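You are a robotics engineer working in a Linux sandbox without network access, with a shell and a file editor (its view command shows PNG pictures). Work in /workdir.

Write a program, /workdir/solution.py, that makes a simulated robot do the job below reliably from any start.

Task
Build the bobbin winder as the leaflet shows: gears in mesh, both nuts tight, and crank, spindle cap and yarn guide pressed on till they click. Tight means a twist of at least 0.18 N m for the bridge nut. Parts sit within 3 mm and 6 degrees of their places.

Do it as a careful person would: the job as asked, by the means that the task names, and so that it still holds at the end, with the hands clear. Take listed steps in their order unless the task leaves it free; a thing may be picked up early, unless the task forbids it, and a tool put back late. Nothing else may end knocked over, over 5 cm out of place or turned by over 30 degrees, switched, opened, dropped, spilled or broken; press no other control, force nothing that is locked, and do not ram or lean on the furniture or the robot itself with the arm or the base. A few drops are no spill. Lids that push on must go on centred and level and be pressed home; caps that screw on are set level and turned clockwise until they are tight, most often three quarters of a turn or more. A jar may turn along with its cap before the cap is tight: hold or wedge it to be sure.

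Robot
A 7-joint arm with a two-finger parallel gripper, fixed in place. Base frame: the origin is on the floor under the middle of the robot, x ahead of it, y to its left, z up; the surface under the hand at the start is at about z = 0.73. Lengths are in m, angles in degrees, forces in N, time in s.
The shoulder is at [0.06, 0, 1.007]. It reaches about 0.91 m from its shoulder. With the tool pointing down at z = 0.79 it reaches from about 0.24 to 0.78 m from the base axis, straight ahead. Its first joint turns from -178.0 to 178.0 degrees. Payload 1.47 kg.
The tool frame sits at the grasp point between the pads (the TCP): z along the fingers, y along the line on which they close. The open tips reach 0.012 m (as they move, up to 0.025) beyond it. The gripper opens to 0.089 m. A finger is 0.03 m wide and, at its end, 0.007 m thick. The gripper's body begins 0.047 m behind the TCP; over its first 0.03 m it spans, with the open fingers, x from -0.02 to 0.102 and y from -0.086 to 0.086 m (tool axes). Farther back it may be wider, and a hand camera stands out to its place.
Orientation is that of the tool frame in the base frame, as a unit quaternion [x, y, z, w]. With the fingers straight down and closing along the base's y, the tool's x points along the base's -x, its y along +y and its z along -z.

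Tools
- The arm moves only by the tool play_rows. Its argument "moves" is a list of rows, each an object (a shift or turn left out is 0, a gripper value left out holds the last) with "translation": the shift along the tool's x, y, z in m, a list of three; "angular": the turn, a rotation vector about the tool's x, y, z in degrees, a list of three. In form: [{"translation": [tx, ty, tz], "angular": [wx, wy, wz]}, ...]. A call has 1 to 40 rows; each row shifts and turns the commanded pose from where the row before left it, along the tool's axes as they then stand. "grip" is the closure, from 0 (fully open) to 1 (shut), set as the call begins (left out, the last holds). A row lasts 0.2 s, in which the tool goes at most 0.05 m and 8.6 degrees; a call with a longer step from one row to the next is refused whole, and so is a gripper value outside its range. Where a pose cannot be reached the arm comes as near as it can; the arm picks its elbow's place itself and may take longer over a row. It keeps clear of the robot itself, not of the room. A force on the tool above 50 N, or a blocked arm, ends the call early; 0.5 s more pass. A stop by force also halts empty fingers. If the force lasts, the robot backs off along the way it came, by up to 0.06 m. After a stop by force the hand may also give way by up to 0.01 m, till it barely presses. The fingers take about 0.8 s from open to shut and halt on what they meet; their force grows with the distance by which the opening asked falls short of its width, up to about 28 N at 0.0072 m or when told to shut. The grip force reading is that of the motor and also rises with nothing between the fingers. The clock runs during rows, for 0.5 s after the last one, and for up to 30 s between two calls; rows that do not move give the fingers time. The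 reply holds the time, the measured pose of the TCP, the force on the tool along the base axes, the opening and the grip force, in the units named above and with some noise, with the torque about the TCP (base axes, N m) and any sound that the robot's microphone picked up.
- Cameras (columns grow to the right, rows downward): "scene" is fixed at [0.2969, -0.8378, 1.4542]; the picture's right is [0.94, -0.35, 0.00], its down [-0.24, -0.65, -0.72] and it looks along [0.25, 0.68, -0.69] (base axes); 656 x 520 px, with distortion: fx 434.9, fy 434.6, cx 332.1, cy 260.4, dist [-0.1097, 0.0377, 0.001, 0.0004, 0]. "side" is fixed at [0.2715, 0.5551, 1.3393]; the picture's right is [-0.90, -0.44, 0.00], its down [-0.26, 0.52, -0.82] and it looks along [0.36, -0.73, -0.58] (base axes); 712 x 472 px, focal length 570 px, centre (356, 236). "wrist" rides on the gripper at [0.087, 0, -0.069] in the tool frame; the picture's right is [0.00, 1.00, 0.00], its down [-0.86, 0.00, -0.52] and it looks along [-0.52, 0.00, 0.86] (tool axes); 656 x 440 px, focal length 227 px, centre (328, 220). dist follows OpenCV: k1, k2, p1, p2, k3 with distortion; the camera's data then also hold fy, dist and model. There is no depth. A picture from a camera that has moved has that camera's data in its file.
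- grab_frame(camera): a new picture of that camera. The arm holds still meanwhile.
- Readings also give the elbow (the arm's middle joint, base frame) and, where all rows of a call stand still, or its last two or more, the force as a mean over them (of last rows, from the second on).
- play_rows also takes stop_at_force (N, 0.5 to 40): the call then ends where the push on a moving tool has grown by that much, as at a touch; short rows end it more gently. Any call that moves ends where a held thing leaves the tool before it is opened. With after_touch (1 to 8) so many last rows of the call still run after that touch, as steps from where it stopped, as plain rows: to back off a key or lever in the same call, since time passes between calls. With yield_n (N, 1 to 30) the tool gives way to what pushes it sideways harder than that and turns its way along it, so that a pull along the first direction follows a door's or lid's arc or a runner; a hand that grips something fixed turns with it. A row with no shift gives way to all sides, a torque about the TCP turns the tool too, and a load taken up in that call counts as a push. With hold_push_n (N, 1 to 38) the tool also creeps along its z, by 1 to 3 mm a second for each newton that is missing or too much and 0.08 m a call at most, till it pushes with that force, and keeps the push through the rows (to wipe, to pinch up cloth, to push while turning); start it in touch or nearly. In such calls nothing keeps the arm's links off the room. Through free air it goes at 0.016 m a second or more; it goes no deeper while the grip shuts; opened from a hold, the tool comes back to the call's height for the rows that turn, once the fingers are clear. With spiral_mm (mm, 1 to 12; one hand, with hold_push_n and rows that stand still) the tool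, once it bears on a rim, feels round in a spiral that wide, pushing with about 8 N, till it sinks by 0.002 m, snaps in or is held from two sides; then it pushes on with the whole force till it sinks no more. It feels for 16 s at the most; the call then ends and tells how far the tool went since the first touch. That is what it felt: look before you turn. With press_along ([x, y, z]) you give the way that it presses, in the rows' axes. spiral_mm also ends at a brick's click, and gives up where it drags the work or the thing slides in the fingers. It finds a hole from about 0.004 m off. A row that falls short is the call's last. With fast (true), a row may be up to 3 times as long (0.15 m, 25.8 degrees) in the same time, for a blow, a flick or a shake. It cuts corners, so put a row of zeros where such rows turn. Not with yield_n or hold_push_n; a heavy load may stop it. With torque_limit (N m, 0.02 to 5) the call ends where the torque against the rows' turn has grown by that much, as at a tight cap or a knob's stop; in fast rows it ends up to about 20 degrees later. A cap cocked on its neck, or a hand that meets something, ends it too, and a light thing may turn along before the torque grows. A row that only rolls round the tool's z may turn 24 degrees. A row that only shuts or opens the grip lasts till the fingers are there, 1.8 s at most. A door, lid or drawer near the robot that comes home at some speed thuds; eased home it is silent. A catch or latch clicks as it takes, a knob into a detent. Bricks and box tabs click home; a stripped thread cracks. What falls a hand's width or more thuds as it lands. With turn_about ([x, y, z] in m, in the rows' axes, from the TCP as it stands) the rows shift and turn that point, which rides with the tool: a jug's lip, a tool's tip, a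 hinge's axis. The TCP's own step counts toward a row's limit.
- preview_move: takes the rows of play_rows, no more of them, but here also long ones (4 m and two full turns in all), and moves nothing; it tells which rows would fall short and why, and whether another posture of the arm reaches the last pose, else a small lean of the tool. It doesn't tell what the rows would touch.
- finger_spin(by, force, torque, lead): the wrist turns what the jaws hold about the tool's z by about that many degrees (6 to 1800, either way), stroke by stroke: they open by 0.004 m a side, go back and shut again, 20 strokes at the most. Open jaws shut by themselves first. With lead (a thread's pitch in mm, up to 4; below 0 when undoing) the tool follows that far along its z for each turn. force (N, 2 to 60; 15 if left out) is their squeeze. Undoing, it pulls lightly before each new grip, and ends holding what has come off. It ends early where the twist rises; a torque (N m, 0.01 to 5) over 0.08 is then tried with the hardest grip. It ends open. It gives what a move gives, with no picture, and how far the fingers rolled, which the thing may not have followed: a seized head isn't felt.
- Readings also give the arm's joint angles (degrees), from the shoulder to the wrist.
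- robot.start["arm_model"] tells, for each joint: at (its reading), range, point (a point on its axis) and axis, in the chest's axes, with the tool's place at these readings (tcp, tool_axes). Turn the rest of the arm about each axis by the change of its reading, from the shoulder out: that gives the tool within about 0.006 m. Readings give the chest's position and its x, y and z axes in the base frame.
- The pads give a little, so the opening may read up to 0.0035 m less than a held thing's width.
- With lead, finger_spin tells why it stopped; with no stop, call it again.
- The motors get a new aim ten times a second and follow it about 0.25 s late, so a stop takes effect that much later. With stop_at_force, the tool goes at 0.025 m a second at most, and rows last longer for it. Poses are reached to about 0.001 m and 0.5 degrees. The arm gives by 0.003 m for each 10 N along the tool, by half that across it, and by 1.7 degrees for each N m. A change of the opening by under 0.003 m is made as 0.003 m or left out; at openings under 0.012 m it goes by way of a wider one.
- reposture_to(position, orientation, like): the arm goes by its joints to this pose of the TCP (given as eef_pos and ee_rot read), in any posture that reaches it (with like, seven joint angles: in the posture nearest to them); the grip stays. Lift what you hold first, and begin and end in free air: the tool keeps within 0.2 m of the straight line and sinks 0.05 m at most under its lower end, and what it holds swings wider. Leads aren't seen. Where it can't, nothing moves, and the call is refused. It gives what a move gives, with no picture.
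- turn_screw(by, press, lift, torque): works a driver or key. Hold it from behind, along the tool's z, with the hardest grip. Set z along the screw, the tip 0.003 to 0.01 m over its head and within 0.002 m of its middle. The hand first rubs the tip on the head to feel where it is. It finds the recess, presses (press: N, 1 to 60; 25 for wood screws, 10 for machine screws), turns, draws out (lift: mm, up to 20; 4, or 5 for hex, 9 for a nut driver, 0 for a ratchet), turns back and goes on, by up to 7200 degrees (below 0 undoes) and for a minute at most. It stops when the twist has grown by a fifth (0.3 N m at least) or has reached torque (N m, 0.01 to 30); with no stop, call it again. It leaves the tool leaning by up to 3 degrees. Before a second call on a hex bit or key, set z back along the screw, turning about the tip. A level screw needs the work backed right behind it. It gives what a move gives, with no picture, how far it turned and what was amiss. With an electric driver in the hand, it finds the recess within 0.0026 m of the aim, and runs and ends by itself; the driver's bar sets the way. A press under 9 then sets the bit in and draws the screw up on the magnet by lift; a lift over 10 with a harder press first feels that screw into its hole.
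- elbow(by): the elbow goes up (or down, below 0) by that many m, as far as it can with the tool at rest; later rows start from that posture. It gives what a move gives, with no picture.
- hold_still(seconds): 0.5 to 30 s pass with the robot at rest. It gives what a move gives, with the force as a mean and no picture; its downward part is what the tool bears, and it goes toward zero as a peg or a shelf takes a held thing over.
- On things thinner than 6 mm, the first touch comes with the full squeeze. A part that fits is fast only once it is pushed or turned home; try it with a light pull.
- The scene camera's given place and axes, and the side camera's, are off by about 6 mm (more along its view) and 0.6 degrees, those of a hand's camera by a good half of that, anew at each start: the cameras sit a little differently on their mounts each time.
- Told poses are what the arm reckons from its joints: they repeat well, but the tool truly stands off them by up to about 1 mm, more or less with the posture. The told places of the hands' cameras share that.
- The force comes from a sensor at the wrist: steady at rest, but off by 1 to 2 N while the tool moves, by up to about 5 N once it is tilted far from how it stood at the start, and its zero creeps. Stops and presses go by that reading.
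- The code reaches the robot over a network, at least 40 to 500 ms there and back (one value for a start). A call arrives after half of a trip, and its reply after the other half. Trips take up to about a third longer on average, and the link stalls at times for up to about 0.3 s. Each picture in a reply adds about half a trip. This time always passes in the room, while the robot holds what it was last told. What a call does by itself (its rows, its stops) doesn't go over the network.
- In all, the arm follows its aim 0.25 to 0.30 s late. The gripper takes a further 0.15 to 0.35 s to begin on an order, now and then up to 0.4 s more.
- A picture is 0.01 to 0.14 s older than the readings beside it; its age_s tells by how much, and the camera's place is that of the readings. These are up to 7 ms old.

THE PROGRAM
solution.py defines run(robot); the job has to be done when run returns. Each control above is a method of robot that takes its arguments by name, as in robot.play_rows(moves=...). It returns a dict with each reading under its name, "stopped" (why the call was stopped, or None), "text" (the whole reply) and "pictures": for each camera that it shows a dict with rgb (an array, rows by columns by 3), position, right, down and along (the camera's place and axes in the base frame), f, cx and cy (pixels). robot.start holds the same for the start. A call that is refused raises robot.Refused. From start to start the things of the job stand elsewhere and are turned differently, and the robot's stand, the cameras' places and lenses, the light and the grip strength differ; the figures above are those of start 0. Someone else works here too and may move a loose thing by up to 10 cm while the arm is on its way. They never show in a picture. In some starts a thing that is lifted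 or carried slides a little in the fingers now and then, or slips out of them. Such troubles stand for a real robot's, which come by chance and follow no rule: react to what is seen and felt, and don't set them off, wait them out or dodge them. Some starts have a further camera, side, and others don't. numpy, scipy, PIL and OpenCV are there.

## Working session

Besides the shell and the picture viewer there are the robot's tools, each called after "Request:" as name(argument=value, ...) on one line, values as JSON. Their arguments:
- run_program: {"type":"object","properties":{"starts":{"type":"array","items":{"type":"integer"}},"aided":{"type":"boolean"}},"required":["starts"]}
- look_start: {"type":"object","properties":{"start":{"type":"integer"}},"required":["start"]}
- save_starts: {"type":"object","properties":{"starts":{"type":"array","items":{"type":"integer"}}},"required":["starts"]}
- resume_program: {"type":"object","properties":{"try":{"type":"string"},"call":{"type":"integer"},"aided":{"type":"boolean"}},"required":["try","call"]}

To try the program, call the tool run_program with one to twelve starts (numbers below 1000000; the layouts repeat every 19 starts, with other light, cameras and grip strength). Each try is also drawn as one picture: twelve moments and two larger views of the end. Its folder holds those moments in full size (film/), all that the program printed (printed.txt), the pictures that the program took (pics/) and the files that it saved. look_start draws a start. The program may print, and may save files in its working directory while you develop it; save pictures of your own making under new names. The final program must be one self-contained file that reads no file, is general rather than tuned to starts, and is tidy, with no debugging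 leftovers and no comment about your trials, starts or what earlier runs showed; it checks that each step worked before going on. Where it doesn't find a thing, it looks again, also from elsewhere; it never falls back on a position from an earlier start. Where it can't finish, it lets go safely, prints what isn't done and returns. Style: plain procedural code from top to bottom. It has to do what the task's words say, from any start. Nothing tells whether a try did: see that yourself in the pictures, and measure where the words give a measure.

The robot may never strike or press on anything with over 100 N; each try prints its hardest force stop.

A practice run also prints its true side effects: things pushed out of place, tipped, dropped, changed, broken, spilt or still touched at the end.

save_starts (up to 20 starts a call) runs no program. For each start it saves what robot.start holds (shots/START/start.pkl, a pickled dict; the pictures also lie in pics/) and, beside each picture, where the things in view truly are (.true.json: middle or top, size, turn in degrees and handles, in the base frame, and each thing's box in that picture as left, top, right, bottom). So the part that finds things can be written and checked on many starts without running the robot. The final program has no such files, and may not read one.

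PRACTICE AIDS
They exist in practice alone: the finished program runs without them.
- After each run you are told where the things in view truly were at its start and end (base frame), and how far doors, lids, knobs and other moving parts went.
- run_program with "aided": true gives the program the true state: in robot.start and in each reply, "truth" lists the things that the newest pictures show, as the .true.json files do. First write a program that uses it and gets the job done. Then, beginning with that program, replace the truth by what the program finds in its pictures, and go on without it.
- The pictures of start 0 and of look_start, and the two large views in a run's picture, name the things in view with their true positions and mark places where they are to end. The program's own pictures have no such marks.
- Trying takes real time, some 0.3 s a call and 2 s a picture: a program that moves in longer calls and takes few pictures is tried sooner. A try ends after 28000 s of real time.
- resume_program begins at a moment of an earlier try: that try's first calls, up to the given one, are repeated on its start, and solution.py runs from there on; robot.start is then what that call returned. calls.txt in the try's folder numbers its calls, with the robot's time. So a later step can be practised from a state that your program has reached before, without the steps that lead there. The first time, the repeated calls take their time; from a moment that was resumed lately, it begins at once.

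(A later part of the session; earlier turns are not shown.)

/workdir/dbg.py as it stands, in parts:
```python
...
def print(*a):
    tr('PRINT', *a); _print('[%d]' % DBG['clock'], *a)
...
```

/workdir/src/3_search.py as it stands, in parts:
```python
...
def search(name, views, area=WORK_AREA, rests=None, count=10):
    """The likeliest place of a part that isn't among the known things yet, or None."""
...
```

```bash
cd /workdir
cat > tv.sh <<'E'
#!/bin/bash
# tv.sh run from to [grep -v pattern]
awk -v a=$2 -v b=$3 '$2>=a && $2<=b' runs/$1*/trace.txt | grep -v "${4:-LOOK}" | grep -v LOOK | sed 's/ q \[[^]]*\]//; s/  */ /g; s/, /,/g; s/stopped in row/row/; s/the tool went since the first touch/went/; s/it sank and bears again,or is held from two sides/sank/' | cut -c1-${W:-170}
E
chmod +x tv.sh; for s in 19 20 21 22 23 24; do echo == $s; python - <<E
import re
L=open('runs/019_start$s/trace.txt').read().split('\n');on=False;prev=None
for l in L:
    if 'TIGHTEN' in l and '->' not in l: on=True;o=[]
    if on:
        m=re.search(r'Tz (\S+) o (\S+) g (\S+)',l)
        if m:
            if 'grip=0.6' in l and prev: o.append('%d'%round(100*(prev[0]-float(m[1]))))
            prev=(float(m[1]),float(m[3])) if float(m[3])>10 else None
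            if prev: g=prev[1]
    if on and ('TIGHTEN ->' in l or 'PRINT' in l): on=False;print(len(o),'g',g,' '.join(o[-9:]))
E
done
```

```text
== 19
11 g 27.9 0 -2 -3 -2 -2 -3 -2 14 23
38 g 28.1 3 1 3 19 9 11 8 16 11
2 g 27.7 17 20
== 20
11 g 28.2 2 2 -2 -2 -2 2 -2 11 19
36 g 28.0 -3 3 2 2 2 12 10 12 13
1 g 27.9 23
== 21
14 g 28.2 3 8 2 2 2 3 2 4 3
1 g 27.5 22
37 g 27.9 2 1 1 2 2 2 -1 14 16
2 g 27.7 20 17
1 g 28.1 21
== 22
14 g 27.7 4 4 3 2 2 4 1 3 1
0 g 27.7 
0 g 27.7 
0 g 27.7 
0 g 27.7 
0 g 27.7 
0 g 27.7 
== 23
11 g 28.1 3 2 -1 0 2 3 3 12 19
47 g 27.8 3 2 2 2 2 2 2 1 10
2 g 28.3 17 17
3 g 28.1 8 19 18
2 g 28.5 20 17
2 g 27.9 18 14
2 g 28.1 13 13
2 g 28.3 20 17
1 g 28.1 22
== 24
10 g 27.6 2 -2 1 3 2 1 3 -2 23
40 g 27.8 1 3 3 0 0 -3 2 20 19
```

```bash
cd /workdir && ./tv.sh 019_start23 1085 1140; echo; ./tv.sh 019_start22 622 680
```

```text
 584 1085.2 . play 1 grip=1.0 p [0.5625,-0.2729,0.817] F [-1.6,-1.4,1.5] Tz -0.02 o 0.0258 g 27.7 
 585 1087.5 . play 8 p [0.5621,-0.2727,0.8168] F [-4.6,-0.1,5.2] Tz 0.02 o 0.0258 g 27.6 
 586 1089.2 . play 1 grip=0.62 p [0.562,-0.2726,0.8167] F [-0.2,-0.9,1.1] Tz 0.0 o 0.0334 g 0.0 
 587 1090.5 . play 3 p [0.5639,-0.2717,0.8157] F [-0.3,-0.9,1.0] Tz 0.0 o 0.0334 g 0.0 
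 588 1092.5 . play 6 p [0.5637,-0.2722,0.8153] F [-0.4,-1.1,1.1] Tz 0.0 o 0.0334 g 0.1 
 589 1094.0 . play 1 grip=1.0 p [0.5626,-0.273,0.8154] F [-2.9,-2.0,1.9] Tz -0.02 o 0.0258 g 28.3 
 590 1096.3 . play 8 p [0.5619,-0.273,0.8153] F [-6.0,-1.6,4.3] Tz 0.01 o 0.0258 g 28.1 
 591 1098.0 . play 1 grip=0.62 p [0.5619,-0.2729,0.8154] F [-0.4,-1.1,1.2] Tz 0.0 o 0.0338 g 0.1 
 592 1099.3 . play 3 p [0.565,-0.2712,0.8153] F [-0.6,-1.0,1.2] Tz 0.0 o 0.0338 g 0.1 
 593 1101.3 . play 6 p [0.5648,-0.2712,0.8158] F [-0.5,-1.0,1.2] Tz 0.0 o 0.0338 g 0.1 
 594 1102.8 . play 1 grip=1.0 p [0.5627,-0.2729,0.8156] F [-3.2,-1.9,2.1] Tz -0.01 o 0.0258 g 27.7 
 595 1105.1 . play 8 p [0.5622,-0.273,0.8153] F [-5.4,-2.0,3.4] Tz 0.1 o 0.0258 g 27.8 
 596 1106.8 . play 1 grip=0.62 p [0.5622,-0.273,0.8153] F [-0.6,-1.0,1.3] Tz 0.0 o 0.0346 g 0.0 
 597 1108.7 . play 6 p [0.5642,-0.2711,0.8743] F [-0.4,-1.1,1.3] Tz 0.0 o 0.0346 g 0.1 
 597 1108.7 PRINT Beginning again: the nut isn't tight.
 597 1108.7 GET_CLEAR 
 598 1110.2 . play 4 p [0.5641,-0.2714,0.8743] F [-0.5,-1.1,1.3] Tz 0.0 o 0.0346 g 0.2 
 599 1112.1 . play 6 p [0.5645,-0.2719,0.9242] F [-0.6,-1.0,1.3] Tz -0.01 o 0.0346 g 0.0 
 600 1113.5 . play 3 p [0.5639,-0.2714,0.9242] F [-0.5,-1.0,1.3] Tz -0.01 o 0.0346 g 0.0 
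 600 1113.5 TIGHTEN 
 601 1115.9 . repo 0 p [0.5632,-0.2721,0.924] F [-0.5,-0.9,1.2] Tz -0.01 o 0.0346 g 0.1 
 602 1117.7 . play 5 p [0.5628,-0.2721,0.8413] F [-0.5,-1.1,1.3] Tz -0.01 o 0.0346 g 0.1 
 603 1120.2 . play 9 stop_a=4 p [0.5626,-0.2716,0.8163] F [-0.7,-0.9,1.3] Tz -0.01 o 0.0346 g 0.0 
 603 1120.2 FEEL_WAY -> short -0.0 (1s)
 604 1122.2 . play 6 p [0.5626,-0.2717,0.8157] F [-0.4,-1.0,1.3] Tz 0.0 o 0.0346 g 0.1 
 605 1123.5 . play 3 p [0.5635,-0.2723,0.8168] F [-0.4,-0.8,1.5] Tz 0.0 o 0.0346 g 0.0 
 606 1125.4 . play 6 p [0.5634,-0.2725,0.817] F [-0.5,-1.0,1.3] Tz 0.0 o 0.0346 g 0.1 
 607 1127.0 . play 1 grip=1.0 p [0.5626,-0.2729,0.8169] F [-3.0,-1.9,1.8] Tz -0.1 o 0.0255 g 28.1 
 608 1129.3 . play 8 p [0.5632,-0.2711,0.8162] F [-3.0,0.7,2.7] Tz 0.17 o 0.0258 g 27.8 
 609 1130.9 . play 1 grip=0.62 p [0.5632,-0.2727,0.816] F [-0.6,-0.9,1.3] Tz 0.0 o 0.0346 g 0.0 
 610 1132.6 . play 5 p [0.5631,-0.2729,0.8161] F [-0.6,-0.9,1.4] Tz -0.01 o 0.0346 g 0.0 
 611 1134.1 . play 1 grip=1.0 p [0.5625,-0.2731,0.8152] F [-3.8,-1.1,2.0] Tz -0.13 o 0.0258 g 28.0 
 612 1136.0 . play 6 p [0.5631,-0.2716,0.815] F [-3.4,-0.1,2.3] Tz 0.17 o 0.0258 g 28.3 
 613 1137.3 . play 1 grip=0.62 p [0.5633,-0.2728,0.8151] F [-0.6,-0.9,1.4] Tz 0.0 o 0.035 g 0.0 
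 614 1139.2 . play 6 p [0.563,-0.2724,0.875] F [-0.6,-1.0,1.1] Tz -0.01 o 0.035 g 0.1 
 614 1139.2 PRINT Beginning again: the nut isn't tight.
 614 1139.2 GET_CLEAR 

 349 623.0 . play 22 p [0.5629,0.1443,0.8164] F [-1.7,-2.3,3.8] Tz 0.0 o 0.026 g 27.7 
 350 625.2 . play 1 grip=0.62 p [0.5628,0.1442,0.8163] F [-0.3,0.7,-0.3] Tz -0.01 o 0.0344 g 0.1 
 351 626.7 . play 3 p [0.5633,0.1464,0.8162] F [0.3,0.4,0.0] Tz -0.01 o 0.0344 g 0.1 
 352 630.3 . play 14 p [0.5635,0.1467,0.8155] F [0.4,0.2,0.0] Tz -0.01 o 0.0344 g 0.0 
 353 631.9 . play 1 grip=1.0 p [0.5625,0.1455,0.8154] F [-2.4,-1.7,0.7] Tz -0.01 o 0.0256 g 27.6 
 354 637.1 . play 22 p [0.5631,0.1441,0.8147] F [-1.0,-4.7,0.9] Tz 0.0 o 0.0256 g 28.3 
 355 638.9 . play 1 grip=0.62 p [0.5631,0.1442,0.8147] F [0.5,-0.1,-0.4] Tz -0.03 o 0.0336 g 0.0 
 356 640.4 . play 3 p [0.5632,0.147,0.8168] F [0.1,0.1,-0.2] Tz -0.01 o 0.0336 g 0.1 
 357 644.0 . play 14 p [0.5626,0.1476,0.8167] F [0.4,0.5,-0.1] Tz -0.01 o 0.0336 g 0.1 
 358 645.5 . play 1 grip=1.0 p [0.5617,0.1464,0.8164] F [-3.5,-1.7,2.0] Tz 0.0 o 0.0256 g 28.0 
 359 650.7 . play 22 p [0.5627,0.1429,0.8159] F [-1.5,-5.8,2.1] Tz 0.02 o 0.0256 g 27.9 
 360 652.6 . play 1 grip=0.62 p [0.5626,0.143,0.8159] F [0.5,0.7,-0.3] Tz -0.01 o 0.0344 g 0.2 
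 361 654.0 . play 3 p [0.5633,0.1494,0.8156] F [0.1,0.7,0.0] Tz 0.0 o 0.0344 g 0.0 
 362 657.7 . play 14 p [0.5636,0.1495,0.8153] F [0.3,0.9,-0.1] Tz -0.01 o 0.0344 g 0.0 
 363 659.1 . play 1 grip=1.0 p [0.5614,0.1469,0.8152] F [-5.2,-3.0,1.7] Tz -0.03 o 0.0256 g 28.2 
 364 664.3 . play 22 p [0.5626,0.1424,0.8147] F [-3.0,-8.8,2.2] Tz 0.02 o 0.0256 g 27.7 
 365 666.1 . play 1 grip=0.62 p [0.5627,0.1424,0.8148] F [0.1,0.9,0.0] Tz -0.01 o 0.0344 g 0.1 
 366 667.6 . play 3 p [0.5634,0.153,0.8165] F [0.1,0.6,-0.3] Tz 0.0 o 0.0344 g 0.0 
 367 671.2 . play 14 p [0.5624,0.1523,0.8157] F [-1.7,-0.7,-0.7] Tz -0.01 o 0.0349 g 0.7 
 368 672.8 . play 1 grip=1.0 p [0.56,0.1484,0.8158] F [-10.6,-7.1,3.9] Tz -0.07 o 0.026 g 28.0 
 369 678.1 . play 22 p [0.5621,0.1415,0.8152] F [-8.0,-14.1,4.3] Tz 0.04 o 0.0256 g 28.4 
```

```bash
cd /workdir && wc -l src/*.py dbg.py && cat build.sh
```

```text
  307 src/1_shapes.py
  159 src/2_vision.py
  254 src/3_search.py
  244 src/4_motion.py
  277 src/5_plan.py
  428 src/6_job.py
   69 dbg.py
 1738 total
#!/bin/bash
cd /workdir
cat src/*.py > prog.py
if [ "$1" = dbg ]; then cat prog.py dbg.py > solution.py; else cp prog.py solution.py; fi
python -m py_compile solution.py && wc -l solution.py
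```

```bash
cd /workdir && cat src/6_job.py
```

```text
# ------------------------------------------------- keeping track of things

WANTED = ["base", "leaflet"] + [step["name"] for step in STEPS]


def loose_parts():
    return [thing for thing in NOW["things"] if not thing["fitted"] and thing is not NOW["held"]]


def views_from(poses):
    views = []
    for pose in poses:
        try:
            travel(pose, WIDEST)
            views.append(look())
        except Setback as setback:
            print(f"One view is left out: {setback}.")
    return views


def views_of_table(offset):
    """Pictures from two arcs round the shoulder."""
    centre = shift(*NOW["shoulder"][:2], TABLE + 0.25)
    return views_from([centre @ turn("z", bearing + offset) @ hand_pose([radius, 0, 0], 0, 30)
                       for radius, bearings in ((0.38, (48, 16, -16, -48)),
                                                (0.63, (-50, -25, 0, 25, 50)))
                       for bearing in bearings])


def views_of_place(point, height):
    """Pictures of one place from three sides."""
    centre = shift(*point[:2], TABLE + height) @ turn("z", bearing_of(point))
    poses = [centre @ turn("z", azimuth) @ hand_pose([-back, 0, 0], 0, tilt)
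             for azimuth, back, tilt in ((-90, 0.02, 0), (0, 0.03, 0), (0, 0.1, 30), (90, 0.02, 0))]
    return views_from([pose for pose in poses if posture_for(pose) is not None])


def find_base(views):
    """Find the base plate, and learn from its edges how the camera sits on its mount."""
    map_table(views)
    base = search("base", views)
    if base is None:
        raise Setback("the base plate isn't in sight")
    base["fitted"] = True
    NOW["things"].append(base)
    NOW["base"] = base
    fit(base, views, (5, 5, 0, 0, 0, 3), (9, 7, 5, 4, 3, 2, 1.5, 1.5), mount_play=MOUNT_PLAY)
    views += views_of_place(middle_of(base), 0.19)
    fit(base, views, (3, 3, 0, 0, 0, 1), (4, 3, 2, 1.5, 1.5, 1.5), mount_play=MOUNT_PLAY)


def share_in_sight(thing, view):
    eye = placed(inv(thing["pose"]), camera_of(view)[:3, 3])
    points = (thing["skin"] + 0.3 * MM * thing["normals"])[::3]
    points = points[~blocked(thing["solids"], points, eye)]
    return in_sight(thing, view, points).mean()


def is_there(thing, views, least=0.3):
    """Fit a loose thing anew, and tell whether the pictures bear it out."""
    settle(thing, views)
    return rating(thing, views) > least


def check_loose_parts(views, parts):
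    """Forget those of the parts that the pictures should show and don't; tell if there are any."""
    known = len(NOW["things"])
    for thing in parts:
        shown = [view for view in best_views(thing, views) if share_in_sight(thing, view) > 0.7]
        before = thing["pose"]
        if shown and not is_there(thing, shown, 0.25):
            lose(thing)
        elif norm(thing["pose"][:3, 3] - before[:3, 3]) < 3 * MM:
            thing["pose"] = before
    return len(NOW["things"]) < known


def missing():
    names = [thing["name"] for thing in NOW["things"]]
    return [name for name in KIT for _ in range(WANTED.count(name) - names.count(name))]


def take_stock():
    """Look the table over, and find whatever isn't known or is no longer where it was."""
    views = views_of_table((0, 9, -9)[NOW["surveys"] % 3])
    NOW["surveys"] += 1
    if not views:
        raise Setback("the table can't be looked over")
    if NOW["base"] is None:
        find_base(views)
    check_loose_parts(views, loose_parts())
    for place in NOW["lost"].values():
        views += views_of_place(place, 0.21)
    for name in missing():
        thing = None
        if name in NOW["lost"]:
            area = NOW["lost"][name][:2] + np.array([[-0.15], [0.15]])
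            thing = search(name, views, area)
        thing = thing or search(name, views, rests=KIT[name]["rests"][:2 if name == "crank" else 1])
        thing = thing or search(name, views)
        if thing:
            NOW["things"].append(thing)
            NOW["lost"].pop(name, None)
        if thing and name == "leaflet":
            thing["fitted"] = True
            close_off(thing)
    map_clutter(views)


# ------------------------------------------------------ taking and putting

def choose_part(step):
    """A loose part for a step and the grasp to take it with."""
    if not any(thing["name"] == step["name"] for thing in loose_parts()):
        take_stock()
    parts = [thing for thing in loose_parts() if thing["name"] == step["name"]]
    parts.sort(key=lambda thing: norm(middle_of(thing) - place_of(step)[:3, 3]))
    for planner in (grasp_to_fit, grasp_to_move):
        for thing in parts:
            gather_obstacles(thing)
            grasp = planner(thing, step)
            if grasp:
                return thing, grasp
    for thing in parts:
        lose(thing)
    raise Setback(f"the {step['name']} " + ("can't be reached" if parts else "isn't in sight"))


def take(thing, grasp):
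    """Close in on a part, looking twice on the way, grip it and lift it."""
    if not stands(thing["pose"]):
        thing["pose"] = grasp["twin"]
    hand = grasp["twin"] @ grasp["tool"]
    travel(hand @ shift(z=-HOVER), grasp["opening"])
    for _ in range(2):
        view = look()
        near = [other for other in loose_parts() if other is not thing
                and norm(middle_of(other) - middle_of(thing)) < 0.15 + other["size"]]
        gone = not is_there(thing, [view])
        if gone:
            lose(thing)
        if check_loose_parts([view], near) or gone:
            take_stock()
            raise Setback("something is no longer where it was")
        planned, hand = hand, turned_like(thing, grasp["twin"]) @ grasp["tool"]
        if norm((hand - planned)[:3, 3]) > 6 * MM:
            raise Setback(f"the {thing['name']} stands a little elsewhere")
        reach(hand @ shift(z=-0.035))
    if feel_way(hand, step=4 * MM) > 3 * MM:
        raise Setback(f"the fingers met something beside the {thing['name']}")
    set_opening(0)
    if abs(NOW["opening"] - grasp["width"]) > 3.5 * MM:
        lose(thing)
        raise Setback(f"the fingers didn't get hold of the {thing['name']}")
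    centred = shift(y=-(inv(NOW["hand"]) @ hand)[1, 3])
    thing.update({"in hand": centred @ inv(NOW["hand"]) @ thing["pose"], "width": grasp["width"]})
    NOW["held"] = thing
    thing["marks"] = marks_in_hand(look())
    move(shift(z=0.03) @ NOW["hand"], 0.01)


def marks_in_hand(view):
    """The held part's plain edges: points in the tool frame, normals in the picture, and how far
    along these the picture has them."""
    thing = NOW["held"]
    thing["pose"] = view["hand"] @ thing["in hand"]
    points, pixels, normals = edges_in(thing, view)
    misses, clear = nearest_edges(view, pixels, normals, 2)
    plain = np.flatnonzero(clear > 0.3)
    plain = plain[::1 + len(plain) // 200]
    return placed(inv(view["hand"]), points[plain]), normals[plain], misses[plain, None]


def slide_in_hand(view):
    """How the part has slid and turned between the pads since its marks were taken."""
    points, normals, misses = NOW["held"]["marks"]
    pads = np.array([0, 0, fingertip(NOW["opening"]) - 0.008])
    span = np.arange(-20, 21) * 0.7 * MM
    offsets = lattice(span, [0], span)
    sideways = norm(np.cross(offsets, view["hand"][2, :3]), axis=1)
    doubt = 4 * norm(offsets, axis=1) + 6 * sideways + 0.03 * offsets.any(1)
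    best, best_mark = np.eye(4), 0
    for angle in np.arange(-24, 24.1, 1.5) if len(points) > 15 else ():
        turned = turned_about(pads, turn("y", angle))
        pixels = pixels_of(view, placed(view["hand"], placed(turned, points) + offsets[:, None]))
        marks = (edge_strength(view, pixels + misses * normals, normals).mean(1)
                 - doubt - 0.004 * abs(angle) - 0.02 * (angle != 0))
        if marks.max() > best_mark:
            best, best_mark = shift(*offsets[np.argmax(marks)]) @ turned, marks.max()
    return best


def check_hold():
    view, thing = look(), NOW["held"]
    slid = slide_in_hand(view)
    if norm(slid - np.eye(4)) > MM:
        thing["in hand"] = slid @ thing["in hand"]
        thing["marks"] = marks_in_hand(view)


def let_go():
    """Open the fingers a little and draw them back."""
    thing, hand = NOW["held"], NOW["hand"]
    NOW["held"] = None
    set_opening(thing["width"] + RELEASE_ROOM)
    move(hand @ shift(z=-0.06), 0.012)
    return thing


def resting(thing, pose):
    """The pose nearest to this one in which a thing rests on the table."""
    ups = [rest[2, :3] for rest in thing["rests"]]
    if thing["period"] < 360:
        ups = [placed(turn("z", heading(pose[2]) - heading(up)), up) for up in ups]
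    up = pose[:3, :3] @ max(ups, key=lambda up: up @ pose[2, :3])
    pose = turned_about(placed(pose, thing["middle"]), spin(np.cross(up, UP))) @ pose
    return shift(z=TABLE - placed(pose, thing["hull"])[:, 2].min()) @ pose


def set_down(hand):
    """Set the part down on the table, with the hand at about this pose."""
    thing = NOW["held"]
    travel(shift(z=0.03) @ hand)
    check_hold()
    pose = resting(thing, hand @ thing["in hand"])
    hand = pose @ inv(thing["in hand"])
    reach(shift(z=0.01) @ hand)
    feel_way(shift(z=-3 * MM) @ hand, 3, 1.5 * MM)
    let_go()["pose"] = pose


def get_clear():
    """After a setback: put down what is held, and take the hand away from the work."""
    for _ in range(3):
        try:
            play([STILL] * 4)
            thing = NOW["held"]
            if thing is None:
                if NOW["grip"] == 1:
                    set_opening(NOW["opening"] + RELEASE_ROOM)
                reach(NOW["hand"] @ shift(z=-0.05))
                return
            lift_clear()
            stance = resting(thing, thing["pose"])
            downs = [way_down(shift(*(spot - placed(stance, thing["middle"])) * [1, 1, 0]) @ stance,
                              inv(thing["in hand"]), thing["width"], 0.03, range(0, 360, 15))
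                     for spot in free_spots(thing)]
            for down in [down for down in downs if down][:1]:
                set_down(down["hand"])
                return
        except Setback as setback:
            print(f"While getting clear: {setback}.")


def lift_clear():
    """Lift the part straight up till it is off any pin."""
    thing = NOW["held"]
    gather_obstacles()
    near = norm(NOW["obstacles"][:, :2] - middle_of(thing)[:2], axis=1) < thing["size"]
    top = np.max(NOW["obstacles"][near, 2], initial=TABLE) + 0.015
    rise = top - placed(thing["pose"], thing["hull"])[:, 2].min()
    if rise > 0:
        feel_way(shift(z=rise) @ NOW["hand"], 15, 5 * MM)


# ---------------------------------------------------------------- building

def roll(angle, rate=20, sink=0.0, **options):
    """Turn the hand about its own axis, clockwise as seen from behind it."""
    count = int(abs(angle) / rate) + 1
    play([dict(STILL, translation=[0, 0, sink])]
         + [dict(STILL, angular=[0, 0, float(angle / count)])] * count + [STILL], **options)


def thread_on(step):
    """Bring the held part over its pin and lower it by feel till it rests."""
    thing = NOW["held"]
    gather_obstacles()
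    way = way_in(step, inv(thing["in hand"]), thing["width"])
    if way is None:
        raise Setback(f"there is no room to bring the {thing['name']} in")
    over = step["entry"] - step["rest"]
    travel(shift(z=over + 0.02) @ way["hand"])
    check_hold()
    hand = way["pose"] @ inv(thing["in hand"])
    reach(shift(z=over + 5 * MM) @ hand)
    downward = (-hand[2, :3]).tolist()
    for attempt in range(7):
        feel_way(shift(z=-4 * MM) @ hand)
        height = NOW["hand"][2, 3] - hand[2, 3]
        if height < -3 * MM and not step["falls"]:
            break
        if height < 4 * MM:
            return
        if "gear" in thing["name"] and height < over - 8 * MM:
            roll((-1) ** attempt * min(thing["period"], 24), 1.5, hold_push_n=3)
        else:
            play([STILL] * 5, hold_push_n=8, spiral_mm=5, press_along=downward)
        hand = shift(*(NOW["hand"] - hand)[:2, 3]) @ hand
        reach(shift(z=NOW["hand"][2, 3] - hand[2, 3] + 1.5 * MM) @ hand, 1)
    raise Setback(f"the {thing['name']} doesn't go home")


def free_roll(hand, opening, step):
    """How far the hand can roll one way before it nears something or the end of its wrist."""
    angle = 0
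    while (abs(NOW["joints"][6] + angle + step) < 120
           and hand_clearance(hand @ turn("z", angle + step), opening) > 3 * MM):
        angle += step
    return angle


def tighten(nut):
    """Run a nut down its thread, stroke by stroke, till the twist is high enough."""
    width = GRIPS["nut"][0]["width"]
    opening = width + RELEASE_ROOM
    gather_obstacles(nut)
    way = way_down(nut["pose"] @ shift(z=3.5 * MM + fingertip(width)), POINTING_DOWN, width, 0.03,
                   np.arange(0, 360, 30) - heading((inv(NOW["base"]["pose"]) @ nut["pose"])[:, 0]))
    if way is None:
        raise Setback("there is no room to turn the nut")
    travel(shift(z=0.025) @ way["hand"], opening)
    if feel_way(way["hand"], step=4 * MM) > 3 * MM:
        raise Setback("the fingers met something beside the nut")
    ahead, back = free_roll(way["hand"], opening, 3), free_roll(way["hand"], opening, -3)
    end, stroke, twist = way["hand"] @ turn("z", ahead), max(ahead - back, 20), 0
    roll(ahead)
    for _ in range(int(3000 / stroke) + 2):
        reach(end, 1)
        angle = stroke if twist < 0.05 else min(stroke, 45)
        roll(-angle)
        set_opening(0)
        if abs(NOW["opening"] - width) > 3.5 * MM:
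            lose(nut)
            raise Setback("the nut isn't on its stud")
        roll(angle, 12, sink=MM)
        loaded = NOW["twist"]
        set_opening(opening)
        before, twist = twist, NOW["twist"] - loaded
        if twist > 0.21 or min(before, twist) > 0.1:
            break
    move(shift(z=0.06) @ NOW["hand"], 0.012)
    if twist < 0.18:
        raise Setback("the nut isn't tight")


def press_home(thing, top):
    """Press on a part with shut fingers, harder and harder, till it clicks."""
    gather_obstacles(thing)
    way = way_down(thing["pose"] @ shift(z=top + fingertip(0)), POINTING_DOWN, 0, 0.03,
                   range(0, 360, 15))
    if way is None:
        raise Setback(f"there is no room to press on the {thing['name']}")
    travel(shift(z=0.025) @ way["hand"], 0)
    feel_way(shift(z=-5 * MM) @ way["hand"], 3)
    # Under a push the arm gives outward; leaning the push inward makes up for that.
    inward = unit((NOW["shoulder"] - way["hand"][:3, 3]) * [1, 1, 0])
    along = unit((0.2 * inward - UP) @ way["hand"][:3, :3]).tolist()
    for force in (12, 20, 27, 33, 38, 38):
        if not NOW["clicked"]:
            play([STILL] * 6, hold_push_n=force, press_along=along)
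    reach(shift(z=0.05) @ way["hand"], 3)
    if not NOW["clicked"]:
        raise Setback(f"the {thing['name']} hasn't clicked")


PRESS_HEIGHTS = {"crank": 16 * MM, "spindle cap": 18 * MM, "yarn guide": 66 * MM}


def sits_at(thing, pose):
    """Whether a part that has been let go is seen at its place."""
    thing["pose"] = pose
    view = look()
    settle(thing, [view], (1.5, 1.5, 1.5, 0, 0, 2), 2 * MM)
    return rating(thing, [view]) > 0 and norm((thing["pose"] - pose)[:3, 3]) < 14 * MM


def put_in_place(step):
    """Fetch the part of a step, by way of the table if need be, and put it on its pin."""
    for _ in range(4):
        thing, grasp = choose_part(step)
        take(thing, grasp)
        if "down" not in grasp:
            break
        set_down(grasp["down"] @ grasp["tool"])
    else:
        raise Setback(f"the {thing['name']} can't be taken the right way")
    NOW["clicked"] = False
    thread_on(step)
    let_go()
    seat = turned_like(dict(thing, pose=place_of(step)), thing["pose"])
    if not sits_at(thing, shift(z=step["loose"]) @ seat):
        lose(thing)
        raise Setback(f"the {thing['name']} isn't seen at its place")
    thing.update(pose=turned_like(dict(thing, pose=seat), thing["pose"]), fitted=True, step=step)


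def do_step(step):
    for _ in range(8):
        try:
            if not any(thing.get("step") is step for thing in NOW["things"]):
                put_in_place(step)
            thing = next(thing for thing in NOW["things"] if thing.get("step") is step)
            if step["name"] == "nut":
                tighten(thing)
            elif step["name"] in PRESS_HEIGHTS:
                press_home(thing, PRESS_HEIGHTS[step["name"]])
            return True
        except Setback as setback:
            print(f"Beginning again: {setback}.")
            get_clear()
    return False


def run(robot):
    NOW.update(robot=robot, things=[], held=None, base=None, lost={}, surveys=0,
               clicked=False, grip=None, bumps=np.zeros((0, 3)), clutter=np.zeros((0, 3)))
    learn_arm(robot.start)
    note(robot.start)
    learn_mount(robot.start["pictures"]["wrist"])
    left = list(STEPS)
    while left and do_step(left[0]):
        left.pop(0)
    get_clear()
    if left:
        print("Not done: " + ", ".join(step["name"] for step in left) + ".")
    else:
        print("The bobbin winder is built.")
```

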